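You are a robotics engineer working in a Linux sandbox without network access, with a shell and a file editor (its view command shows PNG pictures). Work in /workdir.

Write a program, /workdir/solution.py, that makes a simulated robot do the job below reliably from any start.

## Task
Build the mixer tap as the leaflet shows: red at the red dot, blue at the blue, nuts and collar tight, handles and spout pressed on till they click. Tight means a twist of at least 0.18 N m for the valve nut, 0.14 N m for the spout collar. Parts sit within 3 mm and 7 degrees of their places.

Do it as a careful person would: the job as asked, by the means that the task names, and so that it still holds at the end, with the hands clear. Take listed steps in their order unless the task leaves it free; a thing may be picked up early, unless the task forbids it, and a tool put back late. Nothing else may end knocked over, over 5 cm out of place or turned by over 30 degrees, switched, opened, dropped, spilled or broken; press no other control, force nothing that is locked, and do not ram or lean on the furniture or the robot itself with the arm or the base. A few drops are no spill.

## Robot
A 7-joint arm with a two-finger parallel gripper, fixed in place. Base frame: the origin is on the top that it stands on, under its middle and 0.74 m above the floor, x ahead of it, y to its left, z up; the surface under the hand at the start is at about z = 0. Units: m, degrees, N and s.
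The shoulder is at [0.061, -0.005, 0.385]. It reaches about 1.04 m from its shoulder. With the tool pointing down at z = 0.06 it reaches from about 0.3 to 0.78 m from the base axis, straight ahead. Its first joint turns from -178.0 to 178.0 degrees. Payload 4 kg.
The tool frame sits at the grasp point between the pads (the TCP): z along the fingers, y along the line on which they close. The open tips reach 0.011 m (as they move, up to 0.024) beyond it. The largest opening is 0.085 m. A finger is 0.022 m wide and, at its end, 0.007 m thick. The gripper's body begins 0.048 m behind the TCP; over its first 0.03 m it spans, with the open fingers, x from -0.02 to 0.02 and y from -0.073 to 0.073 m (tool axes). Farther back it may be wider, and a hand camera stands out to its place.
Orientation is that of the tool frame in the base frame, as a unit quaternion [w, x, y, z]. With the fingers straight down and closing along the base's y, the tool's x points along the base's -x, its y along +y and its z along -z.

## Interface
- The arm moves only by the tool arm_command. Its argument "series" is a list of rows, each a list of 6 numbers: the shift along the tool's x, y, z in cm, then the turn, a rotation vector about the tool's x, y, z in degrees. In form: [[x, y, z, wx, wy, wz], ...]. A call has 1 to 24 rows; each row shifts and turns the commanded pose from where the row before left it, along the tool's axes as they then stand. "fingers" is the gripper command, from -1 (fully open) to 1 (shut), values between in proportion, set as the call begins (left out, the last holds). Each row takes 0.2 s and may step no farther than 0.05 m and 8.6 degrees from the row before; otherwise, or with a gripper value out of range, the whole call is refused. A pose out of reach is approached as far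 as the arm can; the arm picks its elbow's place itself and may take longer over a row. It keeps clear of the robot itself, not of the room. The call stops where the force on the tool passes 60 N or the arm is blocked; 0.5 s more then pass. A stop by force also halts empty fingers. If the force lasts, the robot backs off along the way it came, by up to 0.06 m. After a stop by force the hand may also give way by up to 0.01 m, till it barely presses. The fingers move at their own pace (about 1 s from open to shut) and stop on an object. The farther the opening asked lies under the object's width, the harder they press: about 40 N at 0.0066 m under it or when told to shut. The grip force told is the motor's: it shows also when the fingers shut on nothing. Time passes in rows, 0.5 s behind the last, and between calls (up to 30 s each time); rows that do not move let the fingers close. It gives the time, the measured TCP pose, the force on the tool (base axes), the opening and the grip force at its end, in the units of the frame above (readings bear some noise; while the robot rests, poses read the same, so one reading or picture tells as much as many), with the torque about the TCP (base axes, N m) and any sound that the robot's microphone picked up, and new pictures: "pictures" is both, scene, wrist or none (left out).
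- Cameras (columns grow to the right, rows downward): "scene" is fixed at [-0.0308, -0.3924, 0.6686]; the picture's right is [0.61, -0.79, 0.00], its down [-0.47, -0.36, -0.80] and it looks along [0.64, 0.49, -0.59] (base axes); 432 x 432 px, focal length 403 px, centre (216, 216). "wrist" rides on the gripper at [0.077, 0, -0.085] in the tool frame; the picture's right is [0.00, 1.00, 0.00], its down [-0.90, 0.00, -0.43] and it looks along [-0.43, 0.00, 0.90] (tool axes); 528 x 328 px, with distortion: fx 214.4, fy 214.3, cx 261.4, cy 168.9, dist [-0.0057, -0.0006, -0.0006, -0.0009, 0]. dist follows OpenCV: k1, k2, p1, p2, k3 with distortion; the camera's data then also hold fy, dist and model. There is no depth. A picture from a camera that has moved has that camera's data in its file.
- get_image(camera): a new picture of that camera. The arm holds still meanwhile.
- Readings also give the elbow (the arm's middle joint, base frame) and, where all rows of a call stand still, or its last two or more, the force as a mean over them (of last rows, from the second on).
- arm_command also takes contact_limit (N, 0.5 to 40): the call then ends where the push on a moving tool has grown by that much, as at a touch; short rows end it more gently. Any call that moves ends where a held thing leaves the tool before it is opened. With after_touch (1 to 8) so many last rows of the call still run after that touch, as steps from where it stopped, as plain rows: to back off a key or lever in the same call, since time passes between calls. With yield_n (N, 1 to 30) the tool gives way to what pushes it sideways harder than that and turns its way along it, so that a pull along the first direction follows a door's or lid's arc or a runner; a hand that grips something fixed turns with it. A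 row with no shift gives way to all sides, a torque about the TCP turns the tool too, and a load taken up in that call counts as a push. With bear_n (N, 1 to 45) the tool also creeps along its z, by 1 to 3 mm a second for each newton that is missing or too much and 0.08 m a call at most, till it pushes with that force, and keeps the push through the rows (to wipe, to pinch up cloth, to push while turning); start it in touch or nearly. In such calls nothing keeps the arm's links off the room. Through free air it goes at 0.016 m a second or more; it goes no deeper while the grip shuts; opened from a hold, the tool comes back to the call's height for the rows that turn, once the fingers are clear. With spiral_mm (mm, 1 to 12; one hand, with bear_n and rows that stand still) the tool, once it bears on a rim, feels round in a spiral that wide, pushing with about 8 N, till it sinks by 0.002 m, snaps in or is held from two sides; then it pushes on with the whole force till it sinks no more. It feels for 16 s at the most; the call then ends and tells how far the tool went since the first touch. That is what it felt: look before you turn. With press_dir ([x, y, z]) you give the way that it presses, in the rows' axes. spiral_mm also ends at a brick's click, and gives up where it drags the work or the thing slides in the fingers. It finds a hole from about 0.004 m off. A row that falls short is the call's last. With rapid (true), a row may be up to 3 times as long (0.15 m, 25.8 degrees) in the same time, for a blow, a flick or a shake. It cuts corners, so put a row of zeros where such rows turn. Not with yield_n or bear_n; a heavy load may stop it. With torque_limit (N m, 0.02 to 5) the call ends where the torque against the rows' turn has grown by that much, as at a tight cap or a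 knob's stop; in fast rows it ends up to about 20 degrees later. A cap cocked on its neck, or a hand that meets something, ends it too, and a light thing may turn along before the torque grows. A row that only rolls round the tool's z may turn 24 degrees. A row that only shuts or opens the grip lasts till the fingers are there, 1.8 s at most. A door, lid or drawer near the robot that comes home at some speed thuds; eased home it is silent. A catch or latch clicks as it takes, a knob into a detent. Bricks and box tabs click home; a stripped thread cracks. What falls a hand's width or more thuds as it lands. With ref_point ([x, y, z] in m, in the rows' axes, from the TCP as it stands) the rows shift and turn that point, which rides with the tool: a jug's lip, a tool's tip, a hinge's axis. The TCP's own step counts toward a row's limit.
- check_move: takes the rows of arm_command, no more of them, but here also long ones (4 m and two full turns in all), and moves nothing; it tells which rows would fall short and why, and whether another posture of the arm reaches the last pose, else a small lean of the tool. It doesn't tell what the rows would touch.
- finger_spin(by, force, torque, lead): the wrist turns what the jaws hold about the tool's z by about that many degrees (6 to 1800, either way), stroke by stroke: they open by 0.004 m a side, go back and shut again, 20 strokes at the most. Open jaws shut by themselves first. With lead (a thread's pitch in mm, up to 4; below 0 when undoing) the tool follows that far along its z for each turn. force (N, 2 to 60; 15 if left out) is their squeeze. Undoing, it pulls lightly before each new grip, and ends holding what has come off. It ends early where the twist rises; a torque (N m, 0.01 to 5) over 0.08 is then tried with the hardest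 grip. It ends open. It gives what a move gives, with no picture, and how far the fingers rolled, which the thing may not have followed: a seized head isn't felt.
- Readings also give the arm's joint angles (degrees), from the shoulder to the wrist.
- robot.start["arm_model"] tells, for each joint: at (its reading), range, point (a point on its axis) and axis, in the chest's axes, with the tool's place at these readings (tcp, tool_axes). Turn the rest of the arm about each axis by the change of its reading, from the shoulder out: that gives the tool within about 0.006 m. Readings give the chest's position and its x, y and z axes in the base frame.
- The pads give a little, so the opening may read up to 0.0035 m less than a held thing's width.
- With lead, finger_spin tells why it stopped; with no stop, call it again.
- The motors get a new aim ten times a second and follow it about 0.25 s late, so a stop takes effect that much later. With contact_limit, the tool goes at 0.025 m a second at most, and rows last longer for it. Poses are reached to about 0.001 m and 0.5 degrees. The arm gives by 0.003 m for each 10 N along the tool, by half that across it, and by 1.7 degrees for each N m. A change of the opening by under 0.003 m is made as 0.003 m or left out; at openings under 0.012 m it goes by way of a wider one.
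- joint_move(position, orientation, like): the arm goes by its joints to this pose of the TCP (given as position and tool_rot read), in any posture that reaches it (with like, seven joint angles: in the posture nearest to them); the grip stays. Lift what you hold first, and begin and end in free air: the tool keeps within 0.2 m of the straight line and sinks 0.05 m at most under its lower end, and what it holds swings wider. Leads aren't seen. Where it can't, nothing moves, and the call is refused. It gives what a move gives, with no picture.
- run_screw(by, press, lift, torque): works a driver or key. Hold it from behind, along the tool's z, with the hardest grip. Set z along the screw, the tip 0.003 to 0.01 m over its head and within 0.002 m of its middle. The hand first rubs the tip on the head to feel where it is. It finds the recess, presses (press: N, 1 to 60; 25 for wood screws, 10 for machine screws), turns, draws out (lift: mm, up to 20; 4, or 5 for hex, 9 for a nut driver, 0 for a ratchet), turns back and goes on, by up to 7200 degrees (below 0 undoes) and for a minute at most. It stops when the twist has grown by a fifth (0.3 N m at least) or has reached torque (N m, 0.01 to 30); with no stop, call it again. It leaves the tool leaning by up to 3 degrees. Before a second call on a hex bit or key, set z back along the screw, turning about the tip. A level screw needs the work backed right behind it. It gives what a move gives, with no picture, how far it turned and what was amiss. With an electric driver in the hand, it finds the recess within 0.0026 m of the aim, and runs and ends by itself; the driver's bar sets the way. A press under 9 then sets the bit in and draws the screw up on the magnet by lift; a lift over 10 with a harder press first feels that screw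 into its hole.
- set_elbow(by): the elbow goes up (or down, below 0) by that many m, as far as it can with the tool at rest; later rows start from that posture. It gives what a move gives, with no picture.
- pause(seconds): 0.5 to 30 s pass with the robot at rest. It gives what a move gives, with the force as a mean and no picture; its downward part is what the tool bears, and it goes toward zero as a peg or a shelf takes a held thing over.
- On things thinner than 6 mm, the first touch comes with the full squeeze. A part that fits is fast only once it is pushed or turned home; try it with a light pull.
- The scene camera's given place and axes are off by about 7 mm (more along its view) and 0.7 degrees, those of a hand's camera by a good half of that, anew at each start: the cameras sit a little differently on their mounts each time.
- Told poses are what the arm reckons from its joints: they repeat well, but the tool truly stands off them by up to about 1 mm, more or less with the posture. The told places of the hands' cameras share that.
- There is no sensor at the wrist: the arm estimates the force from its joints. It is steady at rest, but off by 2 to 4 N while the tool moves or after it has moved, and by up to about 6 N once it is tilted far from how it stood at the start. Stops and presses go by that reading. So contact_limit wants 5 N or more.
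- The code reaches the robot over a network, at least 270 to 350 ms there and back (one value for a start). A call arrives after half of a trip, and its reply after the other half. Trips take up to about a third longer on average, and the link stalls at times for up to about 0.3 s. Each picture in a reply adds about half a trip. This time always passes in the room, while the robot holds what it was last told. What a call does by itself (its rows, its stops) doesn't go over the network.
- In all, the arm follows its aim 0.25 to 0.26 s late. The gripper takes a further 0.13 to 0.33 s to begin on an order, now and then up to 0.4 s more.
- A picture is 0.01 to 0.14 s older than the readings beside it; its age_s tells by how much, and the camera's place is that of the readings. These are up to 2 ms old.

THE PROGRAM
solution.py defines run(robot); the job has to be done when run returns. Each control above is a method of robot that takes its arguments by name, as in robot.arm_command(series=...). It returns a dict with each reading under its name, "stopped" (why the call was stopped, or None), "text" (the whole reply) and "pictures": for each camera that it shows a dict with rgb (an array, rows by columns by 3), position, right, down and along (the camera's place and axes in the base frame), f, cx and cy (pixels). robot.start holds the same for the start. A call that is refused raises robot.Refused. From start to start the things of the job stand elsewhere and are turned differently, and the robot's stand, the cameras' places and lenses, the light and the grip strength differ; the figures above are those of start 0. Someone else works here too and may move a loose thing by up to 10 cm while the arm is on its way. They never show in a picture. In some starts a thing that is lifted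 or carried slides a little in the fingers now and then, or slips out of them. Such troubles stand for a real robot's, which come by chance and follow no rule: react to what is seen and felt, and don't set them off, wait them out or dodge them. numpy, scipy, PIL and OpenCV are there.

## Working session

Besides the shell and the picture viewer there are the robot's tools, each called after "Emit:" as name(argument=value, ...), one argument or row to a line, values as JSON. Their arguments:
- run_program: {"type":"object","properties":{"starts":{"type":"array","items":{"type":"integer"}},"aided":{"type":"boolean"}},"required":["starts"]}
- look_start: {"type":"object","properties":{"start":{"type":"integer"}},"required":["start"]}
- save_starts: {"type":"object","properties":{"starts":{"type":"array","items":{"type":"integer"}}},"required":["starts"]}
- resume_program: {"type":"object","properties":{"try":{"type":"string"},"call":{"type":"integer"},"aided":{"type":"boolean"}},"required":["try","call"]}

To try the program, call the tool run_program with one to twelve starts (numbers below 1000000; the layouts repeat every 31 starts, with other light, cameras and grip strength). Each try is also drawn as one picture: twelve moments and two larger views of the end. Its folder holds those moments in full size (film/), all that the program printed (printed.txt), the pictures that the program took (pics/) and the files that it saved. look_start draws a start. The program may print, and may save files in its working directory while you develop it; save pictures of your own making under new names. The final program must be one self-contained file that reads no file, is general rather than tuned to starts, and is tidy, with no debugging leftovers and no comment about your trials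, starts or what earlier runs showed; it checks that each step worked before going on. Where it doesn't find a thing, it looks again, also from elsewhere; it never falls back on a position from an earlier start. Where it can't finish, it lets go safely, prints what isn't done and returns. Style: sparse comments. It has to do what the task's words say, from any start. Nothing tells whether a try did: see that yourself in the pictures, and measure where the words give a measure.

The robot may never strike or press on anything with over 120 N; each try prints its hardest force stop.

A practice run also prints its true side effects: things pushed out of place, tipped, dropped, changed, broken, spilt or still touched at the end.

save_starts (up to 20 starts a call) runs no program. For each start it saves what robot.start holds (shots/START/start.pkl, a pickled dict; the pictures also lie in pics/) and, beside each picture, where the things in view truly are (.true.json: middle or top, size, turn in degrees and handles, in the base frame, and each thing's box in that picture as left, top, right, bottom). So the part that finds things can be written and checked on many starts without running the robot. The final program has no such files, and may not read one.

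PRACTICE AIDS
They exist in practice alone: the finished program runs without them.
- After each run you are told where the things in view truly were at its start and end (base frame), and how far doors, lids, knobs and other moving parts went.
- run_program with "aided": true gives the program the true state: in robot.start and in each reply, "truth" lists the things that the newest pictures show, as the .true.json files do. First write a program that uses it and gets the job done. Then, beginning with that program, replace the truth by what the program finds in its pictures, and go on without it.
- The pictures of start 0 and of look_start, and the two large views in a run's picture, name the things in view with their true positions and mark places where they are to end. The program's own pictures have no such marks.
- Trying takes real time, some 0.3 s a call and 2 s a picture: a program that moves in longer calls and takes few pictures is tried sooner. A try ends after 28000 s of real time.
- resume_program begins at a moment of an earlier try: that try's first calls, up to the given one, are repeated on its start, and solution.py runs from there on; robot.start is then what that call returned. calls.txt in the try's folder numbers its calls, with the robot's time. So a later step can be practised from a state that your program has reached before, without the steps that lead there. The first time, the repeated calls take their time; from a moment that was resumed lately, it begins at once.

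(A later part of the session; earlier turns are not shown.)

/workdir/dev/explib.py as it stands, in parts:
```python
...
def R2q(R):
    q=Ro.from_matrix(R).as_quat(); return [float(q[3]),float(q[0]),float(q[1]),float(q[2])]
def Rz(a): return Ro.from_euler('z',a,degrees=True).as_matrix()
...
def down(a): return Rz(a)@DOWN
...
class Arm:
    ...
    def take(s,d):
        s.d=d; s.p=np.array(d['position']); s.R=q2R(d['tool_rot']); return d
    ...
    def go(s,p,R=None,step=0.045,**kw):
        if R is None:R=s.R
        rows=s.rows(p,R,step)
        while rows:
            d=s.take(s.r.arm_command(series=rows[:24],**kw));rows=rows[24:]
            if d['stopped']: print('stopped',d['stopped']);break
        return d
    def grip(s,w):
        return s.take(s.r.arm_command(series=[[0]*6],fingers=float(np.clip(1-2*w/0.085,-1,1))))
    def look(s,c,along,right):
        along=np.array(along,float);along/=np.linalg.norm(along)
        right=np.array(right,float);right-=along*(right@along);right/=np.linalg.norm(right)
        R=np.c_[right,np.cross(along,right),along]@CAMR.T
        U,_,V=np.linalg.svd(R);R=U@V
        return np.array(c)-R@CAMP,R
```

View /workdir/tmp/a.png

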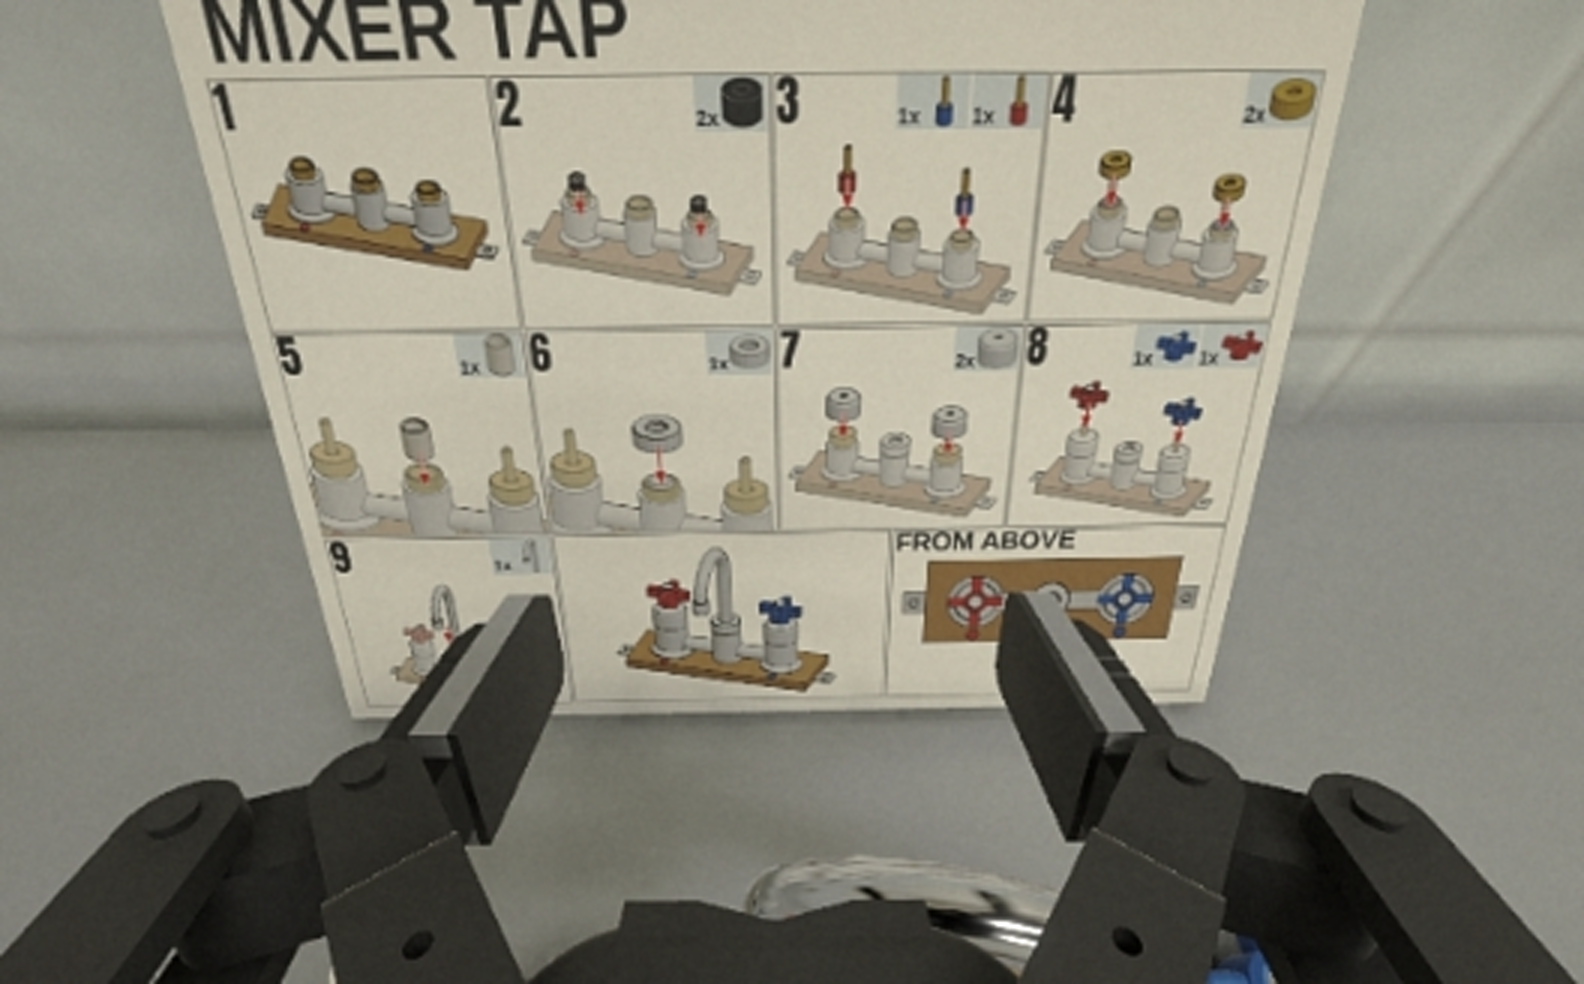

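View /workdir/tmp/b.png

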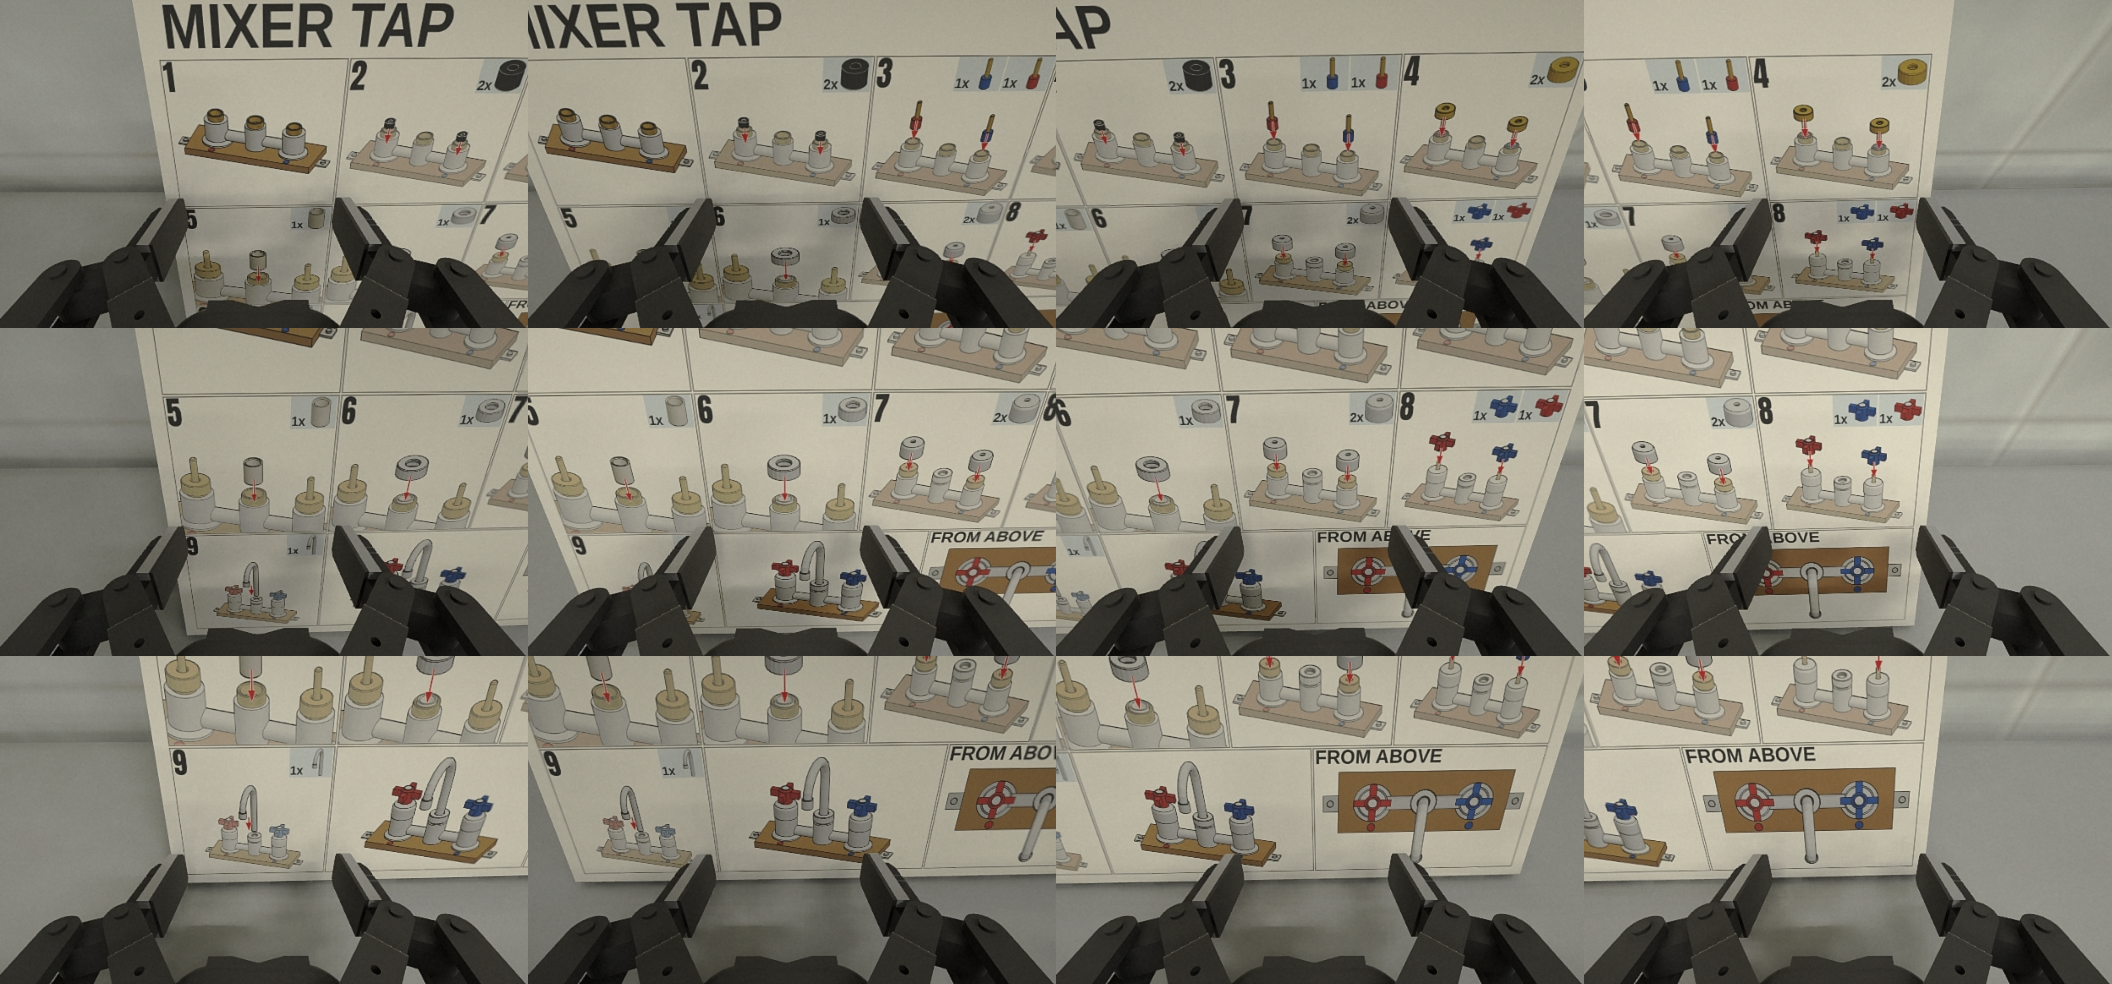

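View /workdir/runs/004_start3/film.png

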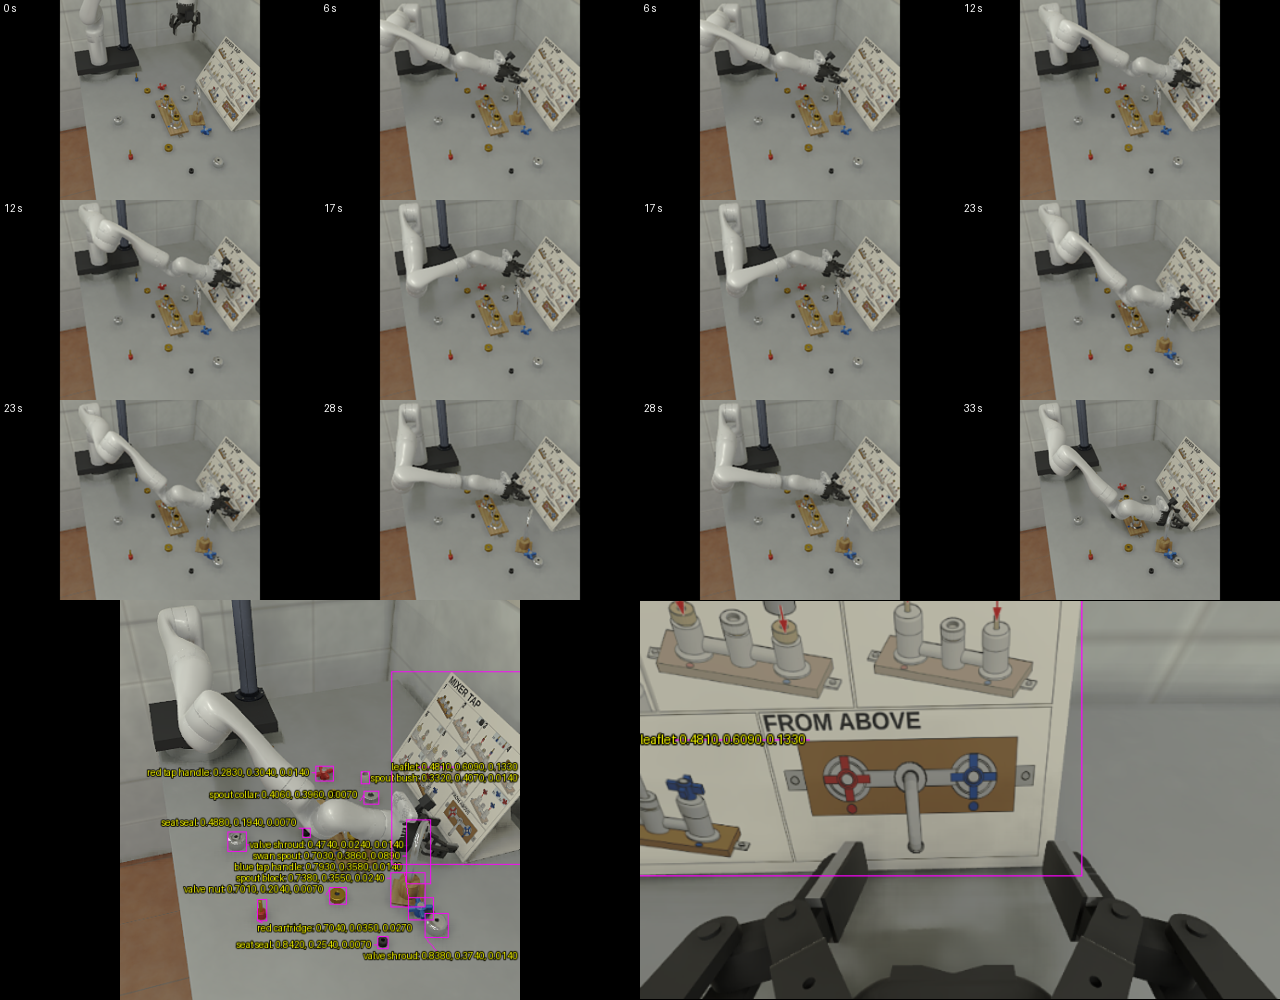

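```bash
cd /workdir && cat >> dev/explib.py <<'EOF'
SH=np.array([0.06,0.])
def az(p): return np.degrees(np.arctan2(p[1]-SH[1],p[0]-SH[0]))
def home(a,p,j7=0):
    R=down(az(p)+180+j7)
    return a.take(a.r.joint_move(position=[float(x) for x in p],orientation=R2q(R),like=[float(az(p)),25,0,90,0,65,j7]))
def truth(d,name):
    t=d['truth']
    if isinstance(t,dict): t=t.get('things',t)
    return [x for x in t if x['name']==name]
EOF
cat dev/explib.py - > solution.py <<'EOF'
def run(robot):
    a=Arm(robot)
    print(type(robot.start['truth']), robot.start['truth'].keys() if isinstance(robot.start['truth'],dict) else '')
    log=[]
    def snap(cam='wrist'):
        d=robot.get_image(camera=cam); log.append((a.d['position'],a.d['tool_rot'],a.d['joint angles'],d['pictures'][cam],d['truth']))
    home(a,[0.45,0.28,0.35]); print(a.d['text']); snap()
    c=np.array([0.505,0.28])
    for j7 in (-135,-90,-45,0,45,90,135):
        R=down(az(c)+180+j7)
        a.go(np.r_[c,0.24]-0.04*R[:,0],R); print(a.p,a.d['joint angles']); snap()
    for xy in [(0.284,0.22),(0.283,0.304),(0.332,0.407),(0.406,0.396),(0.488,0.17),(0.474,0.024),(0.704,0.035)]:
        c=np.array(xy)
        R=down(az(c)+180+(90 if xy[1]>0.2 else -90))
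        a.go(np.r_[a.p[:2],0.24]); a.go(a.p,down(az(a.p)+180))
        a.go(np.r_[c,0.24]-0.0*R[:,0],R)
        a.go(np.r_[c,0.07],R); print(a.p,a.d['joint angles']); snap()
    a.go(np.r_[a.p[:2],0.3]); 
    for j7 in (-90,0,90):
        a.go([0.72,0.1,0.12],down(az([0.72,0.1])+180+j7)); snap('scene'); print(a.p,a.d['joint angles'])
    pickle.dump(log,open('log.pkl','wb'))
EOF
```

```text
(no output)
```

Emit:
run_program(
  starts=[3],
  aided=true,
)

```text
start 3: the program ran to its end; ended at 115 s after 58 calls; force stops 0; side effects: none; picture: runs/005_start3/film.png
truly, at the start (base frame, m): seat seal middle [0.488, 0.194, 0.007], turned -164.0 degrees; red cartridge middle [0.704, 0.035, 0.027], turned -37.0 degrees; valve shroud middle [0.474, 0.024, 0.014], turned -17.0 degrees; seat seal middle [0.842, 0.254, 0.007], turned -94.0 degrees; blue cartridge middle [0.168, 0.186, 0.027], turned 17.0 degrees; valve shroud middle [0.838, 0.374, 0.014], turned 97.0 degrees; spout bush middle [0.332, 0.407, 0.014], turned -107.0 degrees; valve nut middle [0.284, 0.22, 0.007], turned 107.0 degrees; red tap handle middle [0.283, 0.304, 0.014], turned 9.0 degrees; valve nut middle [0.701, 0.204, 0.007], turned -68.0 degrees; blue tap handle middle [0.662, 0.399, 0.014], turned -2.0 degrees; spout collar middle [0.406, 0.396, 0.007], turned 103.0 degrees; swan spout middle [0.527, 0.401, 0.089], turned -102.0 degrees; leaflet middle [0.481, 0.609, 0.133], turned 1.0 degrees; spout block middle [0.573, 0.391, 0.024], turned -12.0 degrees
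truly, at the end (base frame, m): seat seal middle [0.488, 0.194, 0.007], turned -164.0 degrees; red cartridge middle [0.704, 0.035, 0.027], turned -37.0 degrees; valve shroud middle [0.474, 0.024, 0.014], turned -17.0 degrees; seat seal middle [0.842, 0.254, 0.007], turned -94.0 degrees; valve shroud middle [0.838, 0.374, 0.014], turned 97.0 degrees; spout bush middle [0.332, 0.407, 0.014], turned -107.0 degrees; red tap handle middle [0.283, 0.304, 0.014], turned 9.0 degrees; valve nut middle [0.701, 0.204, 0.007], turned -68.0 degrees; blue tap handle middle [0.662, 0.399, 0.014], turned -2.0 degrees; spout collar middle [0.406, 0.396, 0.007], turned 103.0 degrees; swan spout middle [0.527, 0.401, 0.089], turned -102.0 degrees; spout block middle [0.573, 0.391, 0.024], turned -12.0 degrees
<class 'list'> 
t: 6.8
position: [0.4502, 0.2799, 0.3501]
tool_rot: [0.0, 0.952, 0.307, 0.0]
force: [-0.6, 1.0, -0.7]
ft_torque: [-0.13, 0.0, -0.12]
width: 0.0853
grasp_force: 0.2
joint angles: [39.0, 25.7, 5.3, 83.6, -2.5, 70.8, 2.5]
elbow: [0.2061, 0.1112, 0.7642]
chest position: [0.0001, -0.0001, 0.3848]
chest axes: [[1.0, 0.0, 0.0], [0.0, 1.0, 0.0], [0.0, 0.0, 1.0]]
[0.5139 0.3192 0.2404] [54.2, 44.6, 35.5, 78.0, -26.3, 65.6, -118.6]
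[0.4834 0.3137 0.2398] [51.2, 39.5, 25.3, 84.5, -18.2, 60.1, -79.8]
[0.466  0.2889 0.2402] [43.5, 34.9, 13.2, 90.7, -9.3, 55.2, -40.1]
[0.4716 0.2588 0.2399] [32.8, 33.5, 1.1, 92.8, -0.6, 53.7, 0.8]
[0.4955 0.2412 0.2394] [22.6, 35.6, -9.9, 89.7, 7.0, 55.4, 42.4]
[0.5261 0.2459 0.2403] [15.1, 40.4, -21.7, 83.0, 16.2, 59.9, 81.9]
[0.5447 0.2702 0.2396] [11.9, 46.1, -32.8, 76.1, 25.5, 65.1, 120.0]
[0.2833 0.2204 0.0697] [40.4, 43.3, -5.3, 131.4, 31.2, 6.8, 59.4]
[0.2828 0.3032 0.0695] [42.3, 46.5, -15.6, 119.7, 36.7, 18.9, 54.9]
[0.3315 0.4069 0.0693] [41.8, 54.2, -23.1, 97.3, 33.6, 35.5, 62.0]
[0.4067 0.3959 0.0703] [34.7, 57.0, -24.0, 89.4, 31.6, 40.3, 65.6]
[0.4884 0.17   0.0692] [31.5, 49.9, 15.2, 104.1, -24.1, 29.3, -68.6]
[0.474  0.0242 0.0688] [15.0, 47.5, 16.8, 113.6, -31.7, 23.4, -60.2]
[0.7046 0.0353 0.0719] [12.9, 67.2, 24.4, 58.7, -26.7, 59.0, -75.2]
[0.7199 0.1004 0.1193] [17.5, 66.5, 25.2, 49.8, -24.7, 68.0, -78.4]
[0.7205 0.1004 0.1211] [11.5, 65.1, 8.3, 49.7, -8.2, 65.6, 4.1]
[0.7198 0.0992 0.1203] [4.5, 65.6, -10.7, 49.9, 10.6, 65.0, 85.2]
```

```bash
cd /workdir && python3 -c "
import cv2,pickle,numpy as np
L=pickle.load(open('runs/005_start3/log.pkl','rb'))
ims=[l[3]['rgb'][...,::-1] for l in L]
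cv2.imwrite('tmp/a.png',np.vstack([np.hstack(ims[r*3:r*3+3]) for r in range(5)]))
cv2.imwrite('tmp/b.png',cv2.resize(np.hstack([i[0:340,30:280] for i in ims[15:]]),None,fx=2,fy=2,interpolation=cv2.INTER_CUBIC))
"
```

```text
(no output)
```

View /workdir/tmp/a.png

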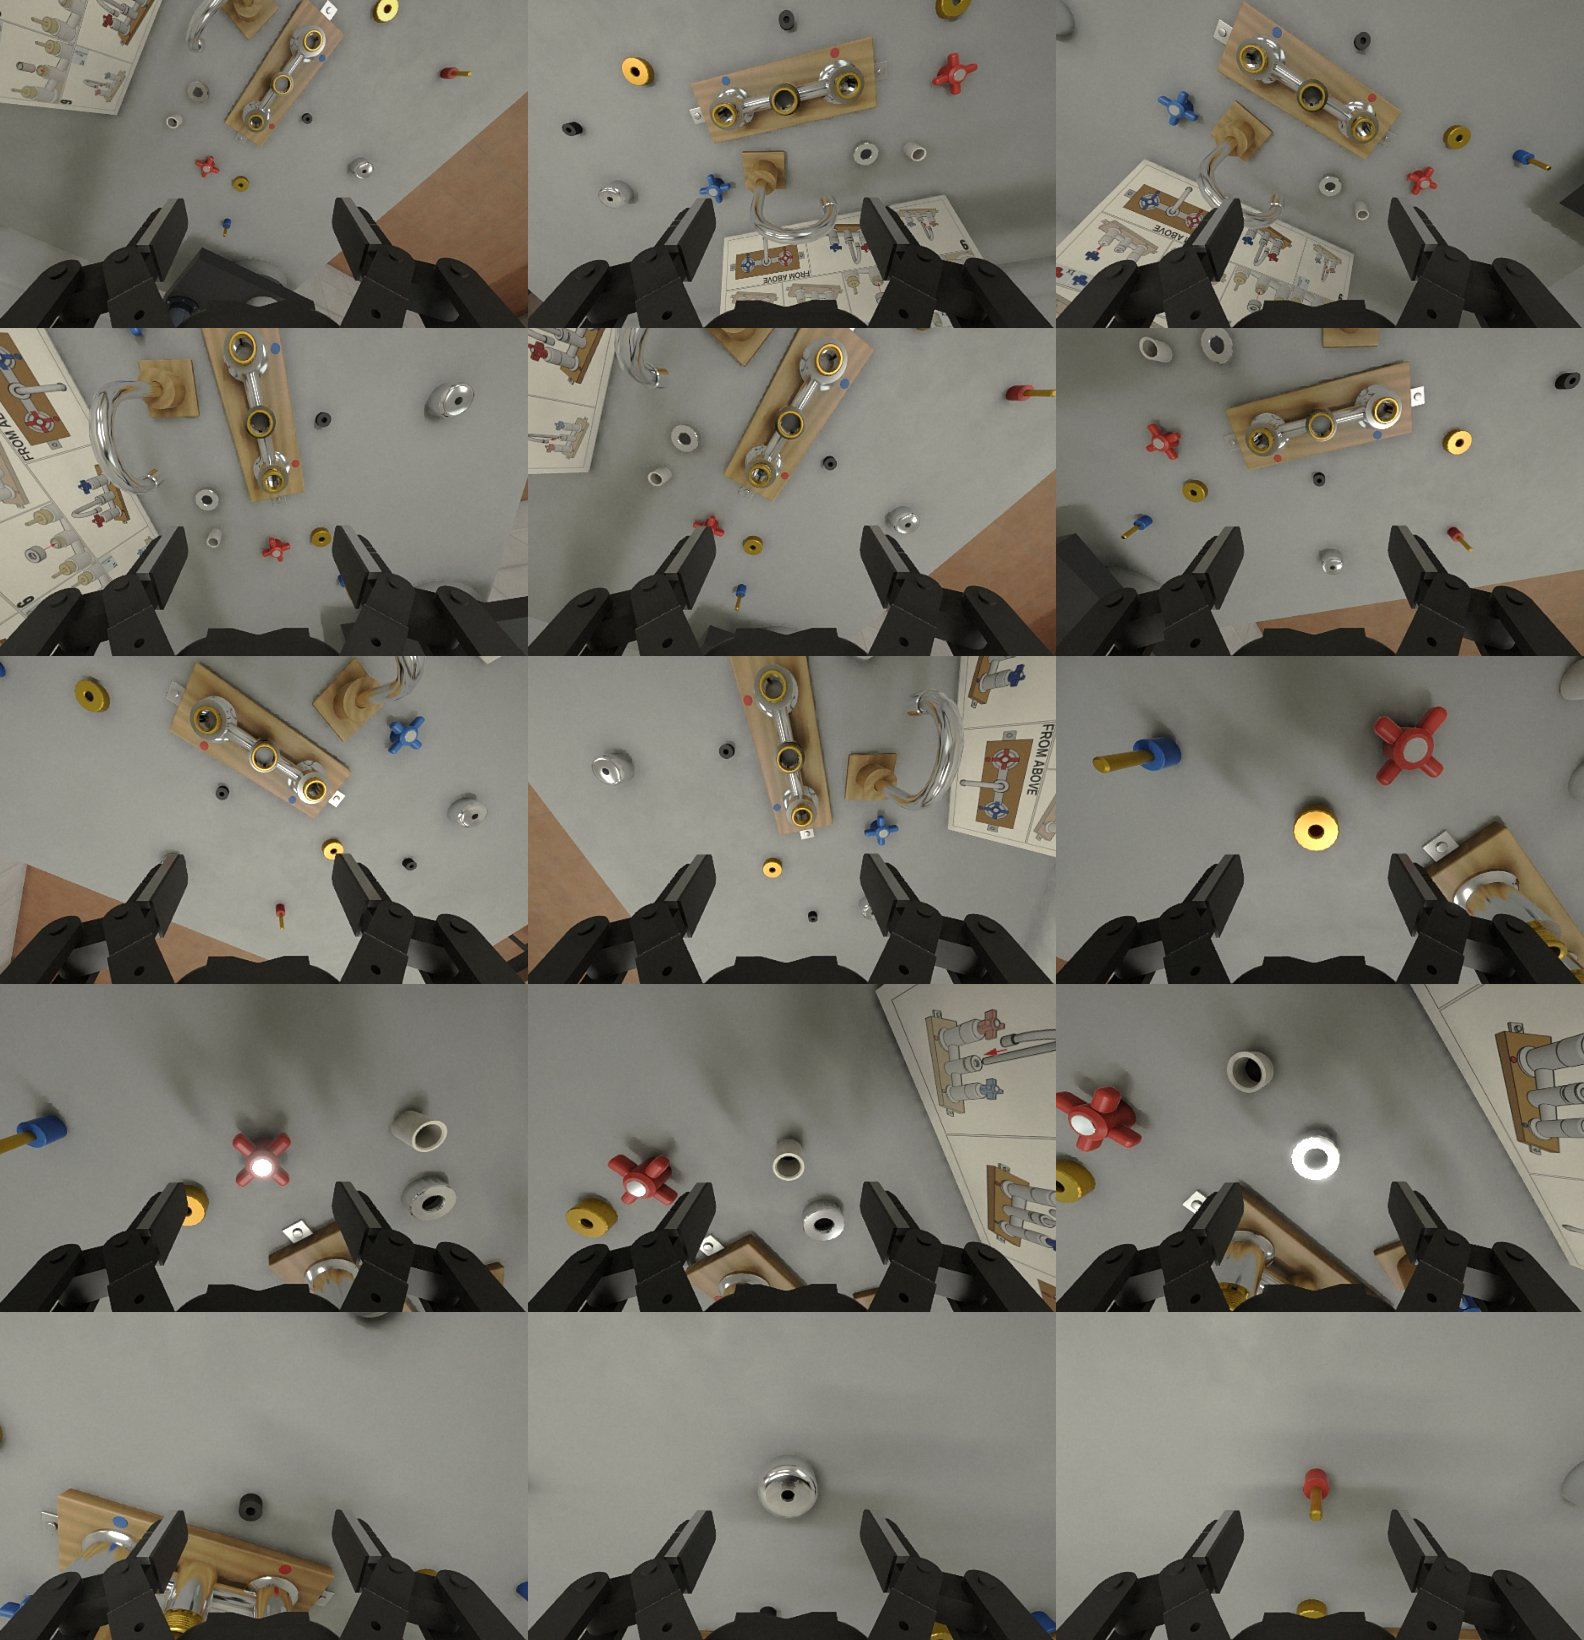

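View /workdir/tmp/b.png

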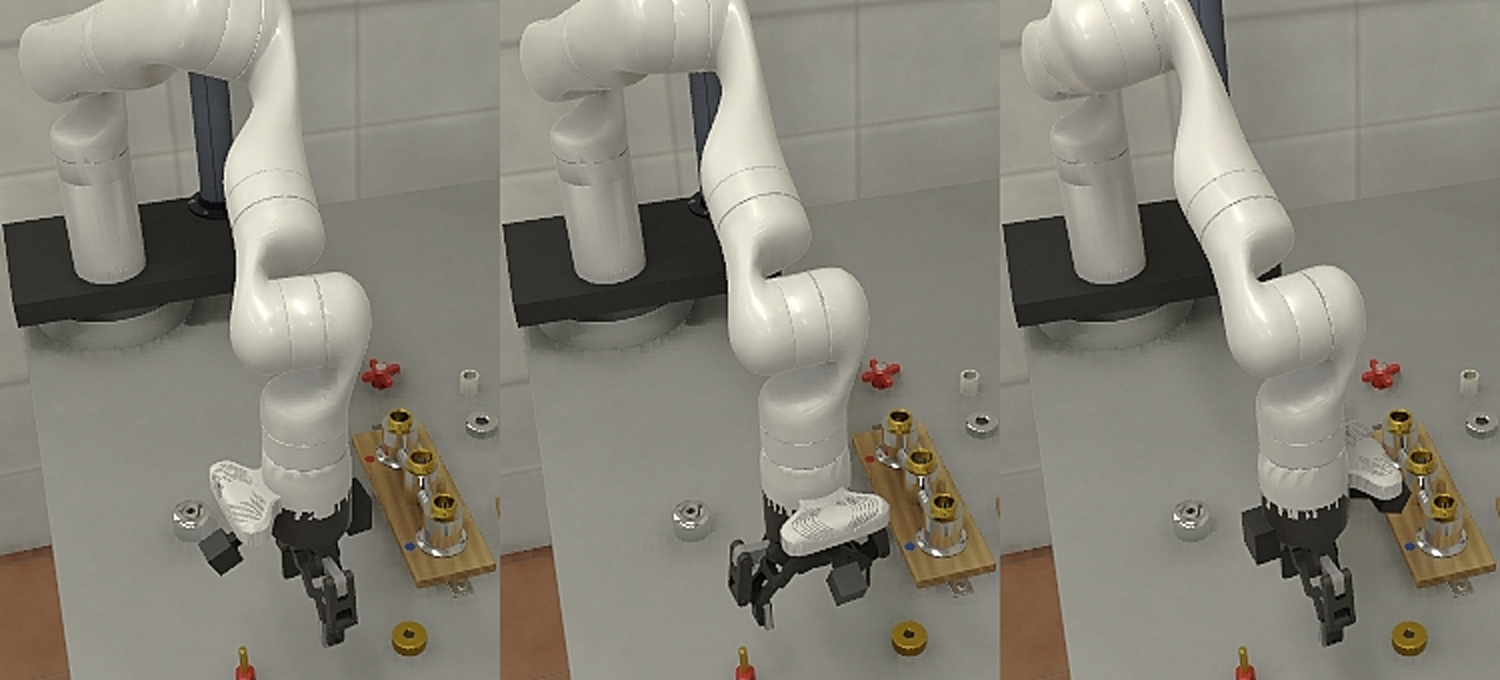

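```bash
cd /workdir && cat > dev/vis0.py <<'EOF'
import sys; sys.path.insert(0,'/workdir/dev')
from explib import *
from scipy.optimize import least_squares
from scipy import ndimage as ndi
class V:
    def __init__(s,pic,m=np.zeros(9)):
        s.pic=pic; s.rgb=pic['rgb']; s.R0=np.c_[pic['right'],pic['down'],pic['along']]; s.p0=np.array(pic['position']); s.set(m)
        s.im=s.rgb.astype(np.float32)
    def set(s,m):
        pic=s.pic
        s.R=s.R0@Ro.from_rotvec(m[3:6]).as_matrix(); s.p=s.p0+s.R0@m[:3]
        s.f=np.array([pic['f'],pic.get('fy',pic['f'])])*(1+m[6]); s.c=np.array([pic['cx'],pic['cy']])+m[7:9]; s.k=pic.get('dist',np.zeros(5))
    def proj(s,P):
        q=(np.asarray(P)-s.p)@s.R; x=q[...,0]/q[...,2];y=q[...,1]/q[...,2];r=x*x+y*y;k=s.k
        g=1+k[0]*r+k[1]*r*r
        return np.stack([x*g+2*k[2]*x*y+k[3]*(r+2*x*x),y*g+k[2]*(r+2*y*y)+2*k[3]*x*y],-1)*s.f+s.c
    def ray(s,uv):
        K=np.array([[s.f[0],0,s.c[0]],[0,s.f[1],s.c[1]],[0,0,1]])
        n=cv2.undistortPoints(np.array(uv,float).reshape(-1,1,2),K,np.array(s.k))[:,0]
        return np.c_[n,np.ones(len(n))]@s.R.T
    def hit(s,uv,z):
        r=s.ray(uv); return s.p+r*((z-s.p[2])/r[:,2:])
    def ortho(s,c,z,half,res):
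        g=np.arange(-half,half+res/2,res); X,Y=np.meshgrid(g,-g)
        uv=s.proj(np.stack([X+c[0],Y+c[1],X*0+z],-1)).astype(np.float32)
        return cv2.remap(s.rgb,uv[...,0],uv[...,1],cv2.INTER_CUBIC)
def tri(vs,uvs):
    A=np.zeros((3,3));b=np.zeros(3)
    for v,uv in zip(vs,uvs):
        r=v.ray(uv)[0];r/=np.linalg.norm(r);M=np.eye(3)-np.outer(r,r);A+=M;b+=M@v.p
    return np.linalg.solve(A,b)
def save(n,im): cv2.imwrite('/workdir/tmp/'+n+'.png',np.ascontiguousarray(im[...,::-1]) if im.ndim==3 else im)
def grid(ims,n):
    ims=list(ims)
    while len(ims)%n: ims.append(ims[0]*0)
    return np.vstack([np.hstack(ims[i:i+n]) for i in range(0,len(ims),n)])
def zoom(im,k): return cv2.resize(im,None,fx=k,fy=k,interpolation=cv2.INTER_CUBIC)
EOF
cat > tmp/t.py <<'EOF'
import sys; sys.path.insert(0,'/workdir/dev')
from vis0 import *
L=pickle.load(open('runs/005_start3/log.pkl','rb'))
vs=[V(l[3]) for l in L[:8]]
def T(ps): return [(x%528,y%328) for x,y in ps]
F=dict(mid=T([(282,84),(785,99),(1312,97),(261,423),(790,423),(1321,426),(264,757),(790,758)]),
blue=T([(314,41),(725,115),(1251,58),(242,348),(829,360),(1386,411),(315,791),(802,816)]),
red=T([(256,121),(849,84),(1365,129),(273,481),(760,475),(1262,441),(206,720),(773,686)]),
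rd=T([(272,126),(834,52),(1372,97),(295,464),(784,476),(1277,458),(204,745),(747,700)]),
bd=T([(321,58),(725,80),(1277,33),(275,348),(844,384),(1377,435),(292,800),(776,807)]))
P0=np.array([tri(vs,f) for f in F.values()]);print(P0)
U=np.array(list(F.values()),float)
def res(x):
    out=[]
    for i,v in enumerate(vs):
        v.set(np.r_[x[:6],0,0,0]); out.append((v.proj(x[6:].reshape(-1,3))-U[:,i]).ravel())
    return np.r_[np.concatenate(out),x[:3]/0.004*.5,x[3:6]/0.007*.5]
r=least_squares(res,np.r_[np.zeros(6),P0.ravel()]);print(r.x[:3],np.degrees(r.x[3:6]),r.x[6:].reshape(-1,3),r.fun.std())
EOF
python3 tmp/t.py
```

```text
[[ 0.5103  0.28    0.033 ]
 [ 0.5913  0.2802  0.043 ]
 [ 0.4286  0.2793  0.035 ]
 [ 0.4294  0.2395 -0.0196]
 [ 0.5915  0.2404 -0.0186]]
[0.0016 0.0032 0.0016] [-0.1594  0.281   0.0997] [[0.5097 0.2795 0.0668]
 [0.582  0.2798 0.0745]
 [0.4369 0.2787 0.0672]
 [0.4378 0.2433 0.0189]
 [0.5818 0.2444 0.0214]] 0.5240508730081571
```

```bash
cd /workdir && cat dev/explib.py - > solution.py <<'EOF'
def run(robot):
    a=Arm(robot)
    log=[]
    def snap(cam='wrist'):
        a.take(robot.pause(seconds=0.5))
        d=robot.get_image(camera=cam); log.append((a.d['position'],a.d['tool_rot'],a.d['joint angles'],d['pictures'][cam],d['truth'],a.d['width']))
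    home(a,[0.45,0.28,0.35])
    c=np.array([0.51,0.28])
    for j7 in (-135,-45,45,135):
        R=down(az(c)+180+j7)
        for off,z in [((-0.09,0),0.22),((0.05,0.06),0.22),((0.0,-0.1),0.3)]:
            a.go(np.r_[c,z]+off[0]*R[:,0]+off[1]*R[:,1],R); snap()
    R=down(90)
    for dx in (-0.07,0,0.07):
        for dy in (0.03,-0.02):
            a.go(np.r_[c+[dx,dy],0.2],R);a.go(np.r_[c+[dx,dy],0.115],R); snap()
    a.go([0.51,0.2,0.2])
    for dx in (0.035,):
        p,R2=a.look([0.51+dx,0.12,0.15],[0,0.8,-0.6],[-1,0,0]); print(p,R2)
        a.go(p+[0,-0.03,0.06],R2);a.go(p); snap()
    a.go([0.51,0.2,0.2])
    a.go([0.55,0.05,0.2],R);a.go([0.6,0.05,0.08],R)
    for w in (0.085,0.07,0.055,0.04,0.025,0.01,0):
        d=a.grip(w); print(w,d['width'],d['t'],d['grasp_force']); snap()
    d=a.go([0.6,0.05,0.03]); print(d['text'])
    d=a.go([0.6,0.05,0.01],contact_limit=6); print(d['text'])
    d=a.take(robot.arm_command(series=[[0]*6]*3)); print(d['text'])
    d=a.take(robot.arm_command(series=[[0,0,-1,0,0,0]])); print(d['text'])
    for i in range(4):
        d=a.take(robot.arm_command(series=[[0.03,0,0,0,0,0]])); print(d['position'],d['tool_rot'],d['force'])
    for i in range(4):
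        d=a.go([0.6,0.05,0.05],R); print(d['position'],d['tool_rot'],d['force'])
    pickle.dump(log,open('log.pkl','wb'))
EOF
```

```text
(no output)
```

Emit:
run_program(
  starts=[3],
  aided=true,
)

```text
start 3: the program ran to its end; ended at 133 s after 102 calls; force stops 0; side effects: none; picture: runs/006_start3/film.png
truly, at the start (base frame, m): seat seal middle [0.488, 0.194, 0.007], turned -164.0 degrees; red cartridge middle [0.704, 0.035, 0.027], turned -37.0 degrees; valve shroud middle [0.474, 0.024, 0.014], turned -17.0 degrees; seat seal middle [0.842, 0.254, 0.007], turned -94.0 degrees; blue cartridge middle [0.168, 0.186, 0.027], turned 17.0 degrees; valve shroud middle [0.838, 0.374, 0.014], turned 97.0 degrees; spout bush middle [0.332, 0.407, 0.014], turned -107.0 degrees; valve nut middle [0.284, 0.22, 0.007], turned 107.0 degrees; red tap handle middle [0.283, 0.304, 0.014], turned 9.0 degrees; valve nut middle [0.701, 0.204, 0.007], turned -68.0 degrees; blue tap handle middle [0.662, 0.399, 0.014], turned -2.0 degrees; spout collar middle [0.406, 0.396, 0.007], turned 103.0 degrees; swan spout middle [0.527, 0.401, 0.089], turned -102.0 degrees; leaflet middle [0.481, 0.609, 0.133], turned 1.0 degrees; spout block middle [0.573, 0.391, 0.024], turned -12.0 degrees
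truly, at the end (base frame, m): seat seal middle [0.488, 0.194, 0.007], turned -164.0 degrees; red cartridge middle [0.704, 0.035, 0.027], turned -37.0 degrees; valve shroud middle [0.474, 0.024, 0.014], turned -17.0 degrees; seat seal middle [0.842, 0.254, 0.007], turned -94.0 degrees; blue cartridge middle [0.168, 0.186, 0.027], turned 17.0 degrees; valve shroud middle [0.838, 0.374, 0.014], turned 97.0 degrees; spout bush middle [0.332, 0.407, 0.014], turned -107.0 degrees; valve nut middle [0.284, 0.22, 0.007], turned 107.0 degrees; red tap handle middle [0.283, 0.304, 0.014], turned 9.0 degrees; valve nut middle [0.701, 0.204, 0.007], turned -68.0 degrees; blue tap handle middle [0.662, 0.399, 0.014], turned -2.0 degrees; spout collar middle [0.406, 0.396, 0.007], turned 103.0 degrees; swan spout middle [0.527, 0.401, 0.089], turned -102.0 degrees; spout block middle [0.573, 0.391, 0.024], turned -12.0 degrees; leaflet middle [0.481, 0.609, 0.133], turned 1.0 degrees
[-0.8, 0.0, -0.4]
ft_torque: [0.19, -0.19, 0.06]
width: 0.0
grasp_force: 36.7
joint angles: [-5.3, 93.2, -103.9, 97.4, 91.8, 104.2, 175.2]
elbow: [0.4771, -0.052, 0.3682]
out of reach, approached as far as the arm can: row 1 (row 1: joint 7 at its end (1 is at the shoulder); short by 0.043 m and 0.0 degrees)
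joints allow a turn about the tool's z of: [350.0, 0.0]
chest position: [0.0001, -0.0001, 0.3848]
chest axes: [[1.0, 0.0, 0.0], [0.0, 1.0, 0.0], [0.0, 0.0, 1.0]]
t: 122.0
position: [0.4736, 0.2431, 0.1369]
tool_rot: [0.005, -0.683, 0.73, -0.006]
force: [-1.1, 0.1, 0.6]
ft_torque: [-0.08, -0.24, -0.11]
width: 0.0
grasp_force: 36.9
joint angles: [-6.9, 91.3, -100.7, 98.3, 90.7, 101.0, 175.0]
elbow: [0.4762, -0.0641, 0.381]
out of reach, approached as far as the arm can: row 1 (row 1: joint 7 at its end (1 is at the shoulder); short by 0.03 m and 1.0 degrees)
joints allow a turn about the tool's z of: [350.0, 0.0]
chest position: [0.0001, -0.0001, 0.3848]
chest axes: [[1.0, 0.0, 0.0], [0.0, 1.0, 0.0], [0.0, 0.0, 1.0]]
t: 123.4
position: [0.4735, 0.2432, 0.1367]
tool_rot: [0.004, -0.683, 0.731, -0.006]
force: [-1.2, 0.2, 0.5]
mean force: [-1.15, 0.11, 0.45]
ft_torque: [-0.08, -0.27, -0.1]
width: 0.0
grasp_force: 37.1
joint angles: [-6.9, 91.4, -100.7, 98.3, 90.7, 101.0, 175.0]
elbow: [0.4762, -0.0641, 0.381]
joints allow a turn about the tool's z of: [350.0, 0.0]
chest position: [0.0001, -0.0001, 0.3848]
chest axes: [[1.0, 0.0, 0.0], [0.0, 1.0, 0.0], [0.0, 0.0, 1.0]]
t: 124.5
position: [0.4732, 0.2427, 0.1467]
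tool_rot: [0.004, -0.683, 0.731, -0.006]
force: [-0.7, 0.6, -1.3]
ft_torque: [-0.08, -0.19, -0.08]
width: 0.0
grasp_force: 36.5
joint angles: [-6.9, 90.3, -101.2, 98.1, 89.5, 101.4, 175.0]
elbow: [0.476, -0.0631, 0.389]
joints allow a turn about the tool's z of: [350.0, 0.0]
chest position: [0.0001, -0.0001, 0.3848]
chest axes: [[1.0, 0.0, 0.0], [0.0, 1.0, 0.0], [0.0, 0.0, 1.0]]
[0.4732, 0.2427, 0.1467] [0.004, -0.683, 0.731, -0.006] [-0.8, 0.6, -1.3]
[0.4732, 0.2427, 0.1467] [0.004, -0.683, 0.731, -0.006] [-0.9, 0.6, -1.3]
[0.4732, 0.2427, 0.1467] [0.004, -0.683, 0.731, -0.006] [-0.8, 0.7, -1.2]
[0.4738, 0.2417, 0.1468] [0.004, -0.683, 0.731, -0.006] [0.4, 1.2, -0.5]
[0.4746, 0.2387, 0.145] [0.004, -0.683, 0.731, -0.006] [-0.2, 0.2, 0.8]
[0.4754, 0.2374, 0.1449] [0.004, -0.683, 0.731, -0.006] [0.3, 0.3, 0.3]
[0.4754, 0.2362, 0.144] [0.004, -0.68, 0.733, -0.006] [-0.3, 1.0, 0.9]
[0.4758, 0.2356, 0.1435] [0.004, -0.68, 0.733, -0.006] [-0.4, 0.6, 0.3]
```

```bash
cd /workdir && cat >> dev/explib.py <<'EOF'
def wrap(a,per=360): return (a+per/2)%per-per/2
def split(p,R):
    a=az(p); Rl=Rz(-a)@R
    ax=np.cross([0,0,-1],Rl[:,2]); n=np.linalg.norm(ax)
    lean=ax/n*np.arctan2(n,-Rl[2,2]) if n>1e-9 else np.zeros(3)
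    U=Ro.from_rotvec(-lean).as_matrix()@Rl
    return np.array([np.hypot(*(np.array(p[:2])-SH)),a,p[2],np.degrees(np.arctan2(U[1,0],U[0,0])),lean[0],lean[1]])
def join(c):
    return np.r_[SH+c[0]*Rz(c[1])[:2,0],c[2]],Rz(c[1])@Ro.from_rotvec([c[4],c[5],0]).as_matrix()@down(180+c[3])
def follow(s,poses,**kw):
    rows=[];p,R=s.p,s.R
    for p2,R2 in poses:
        rows.append([float(x) for x in np.r_[R.T@(p2-p)*100,Ro.from_matrix(R.T@R2).as_rotvec(degrees=True)]]);p,R=p2,R2
    while rows:
        d=s.take(s.r.arm_command(series=rows[:24],**kw));rows=rows[24:]
        if d['stopped'] or 'out of reach' in d['text']: note('stopped',d['stopped'],d['text']);break
    return d
def swing(s,p,R=None,**kw):
    if R is None:R=s.R
    c0=split(s.p,s.R);c1=split(p,R)
    if abs(c0[3])>150 and c0[3]*s.d['joint angles'][6]<0: c0[3]-=360*np.sign(c0[3])
    n=1
    while True:
        P=[join(c0+(c1-c0)*t) for t in np.linspace(0,1,n+1)]
        if all(np.linalg.norm(a[0]-b[0])<0.047 and Ro.from_matrix(a[1].T@b[1]).magnitude()<np.radians(8.3) for a,b in zip(P,P[1:])): break
        n+=1
    return follow(s,P[1:],**kw)
Arm.swing=swing
def note(*a):
    with open('notes.txt','a') as f: print(*a,file=f)
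def brief(d):
    skip=('t:','position','tool_rot','force:','ft_torque','width','grasp_force','joint angles','elbow','chest','truth')
    return ' '.join(str(d.get(k)) for k in ('t','position','force','width','grasp_force'))+' | '+' | '.join(l for l in d['text'].split('\n') if not l.startswith(skip))
EOF
cat dev/explib.py - > solution.py <<'EOF'
def run(robot):
    a=Arm(robot)
    log=[]
    def snap(cam='wrist'):
        d=robot.get_image(camera=cam); log.append((a.d['position'],a.d['tool_rot'],a.d['joint angles'],d['pictures'][cam],d['truth'],a.d['width']))
    a.swing([0.45,0.28,0.35])
    c=np.array([0.51,0.28])
    for j7 in (135,45,-45,-135):
        R=down(az(c)+180+j7)
        for off,z in [((-0.09,0),0.22),((0.05,0.06),0.22),((0.0,-0.1),0.3)]:
            a.swing(np.r_[c,z]+off[0]*R[:,0]+off[1]*R[:,1],R); snap()
    R=down(90)
    for dx in (-0.07,0,0.07):
        for dy in (0.03,-0.02):
            a.swing(np.r_[c+[dx,dy],0.2],R);a.go(np.r_[c+[dx,dy],0.115],R); snap()
    a.go([0.51,0.2,0.2])
    R2=Ro.from_euler('x',45,degrees=True).as_matrix()@R
    a.go([0.54,0.2,0.12],R2);a.go([0.54,0.22,0.05],R2); snap()
    a.go([0.54,0.2,0.15]);a.go([0.53,0.28,0.13]); snap()
    a.go([0.51,0.2,0.2])
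    a.go([0.55,0.05,0.2],R);a.go([0.6,0.05,0.08],R)
    for w in (0.085,0.07,0.055,0.04,0.025,0.01,0):
        d=a.grip(w); note(w,brief(d)); snap()
    d=a.go([0.6,0.05,0.04]); note(brief(d))
    d=a.go([0.6,0.05,0.01],contact_limit=6); note(brief(d))
    d=a.take(robot.arm_command(series=[[0]*6]*3)); note(brief(d))
    d=a.take(robot.arm_command(series=[[0,0,-1,0,0,0]])); note(brief(d))
    for i in range(8):
        d=a.take(robot.arm_command(series=[[0.03,0,0,0,0,0]])); note(brief(d))
    for p in ([0.6,0.05,0.05],[0.55,0.1,0.1],[0.55,0.1,0.05]):
      for i in range(4):
        d=a.go(p,R); note(brief(d),Ro.from_matrix(R.T@a.R).as_rotvec(degrees=True))
    pickle.dump(log,open('log.pkl','wb'))
EOF
```

```text
(no output)
```

Emit:
run_program(
  starts=[3],
  aided=true,
)

```text
start 3: the program ran to its end; ended at 118 s after 91 calls; force stops 0; side effects: none; picture: runs/007_start3/film.png
truly, at the start (base frame, m): seat seal middle [0.488, 0.194, 0.007], turned -164.0 degrees; red cartridge middle [0.704, 0.035, 0.027], turned -37.0 degrees; valve shroud middle [0.474, 0.024, 0.014], turned -17.0 degrees; seat seal middle [0.842, 0.254, 0.007], turned -94.0 degrees; blue cartridge middle [0.168, 0.186, 0.027], turned 17.0 degrees; valve shroud middle [0.838, 0.374, 0.014], turned 97.0 degrees; spout bush middle [0.332, 0.407, 0.014], turned -107.0 degrees; valve nut middle [0.284, 0.22, 0.007], turned 107.0 degrees; red tap handle middle [0.283, 0.304, 0.014], turned 9.0 degrees; valve nut middle [0.701, 0.204, 0.007], turned -68.0 degrees; blue tap handle middle [0.662, 0.399, 0.014], turned -2.0 degrees; spout collar middle [0.406, 0.396, 0.007], turned 103.0 degrees; swan spout middle [0.527, 0.401, 0.089], turned -102.0 degrees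; leaflet middle [0.481, 0.609, 0.133], turned 1.0 degrees; spout block middle [0.573, 0.391, 0.024], turned -12.0 degrees
truly, at the end (base frame, m): seat seal middle [0.488, 0.194, 0.007], turned -164.0 degrees; red cartridge middle [0.704, 0.035, 0.027], turned -37.0 degrees; valve shroud middle [0.474, 0.024, 0.014], turned -17.0 degrees; seat seal middle [0.842, 0.254, 0.007], turned -94.0 degrees; valve shroud middle [0.838, 0.374, 0.014], turned 97.0 degrees; spout bush middle [0.332, 0.407, 0.014], turned -107.0 degrees; valve nut middle [0.284, 0.22, 0.007], turned 107.0 degrees; red tap handle middle [0.283, 0.304, 0.014], turned 9.0 degrees; valve nut middle [0.701, 0.204, 0.007], turned -68.0 degrees; blue tap handle middle [0.662, 0.399, 0.014], turned -2.0 degrees; spout collar middle [0.406, 0.396, 0.007], turned 103.0 degrees; swan spout middle [0.527, 0.401, 0.089], turned -102.0 degrees; spout block middle [0.573, 0.391, 0.024], turned -12.0 degrees
stopped stopped in row 1: the force on the tool changed by as much as was asked; the commanded pose now lies on the row's line, as far along as the tool got
```

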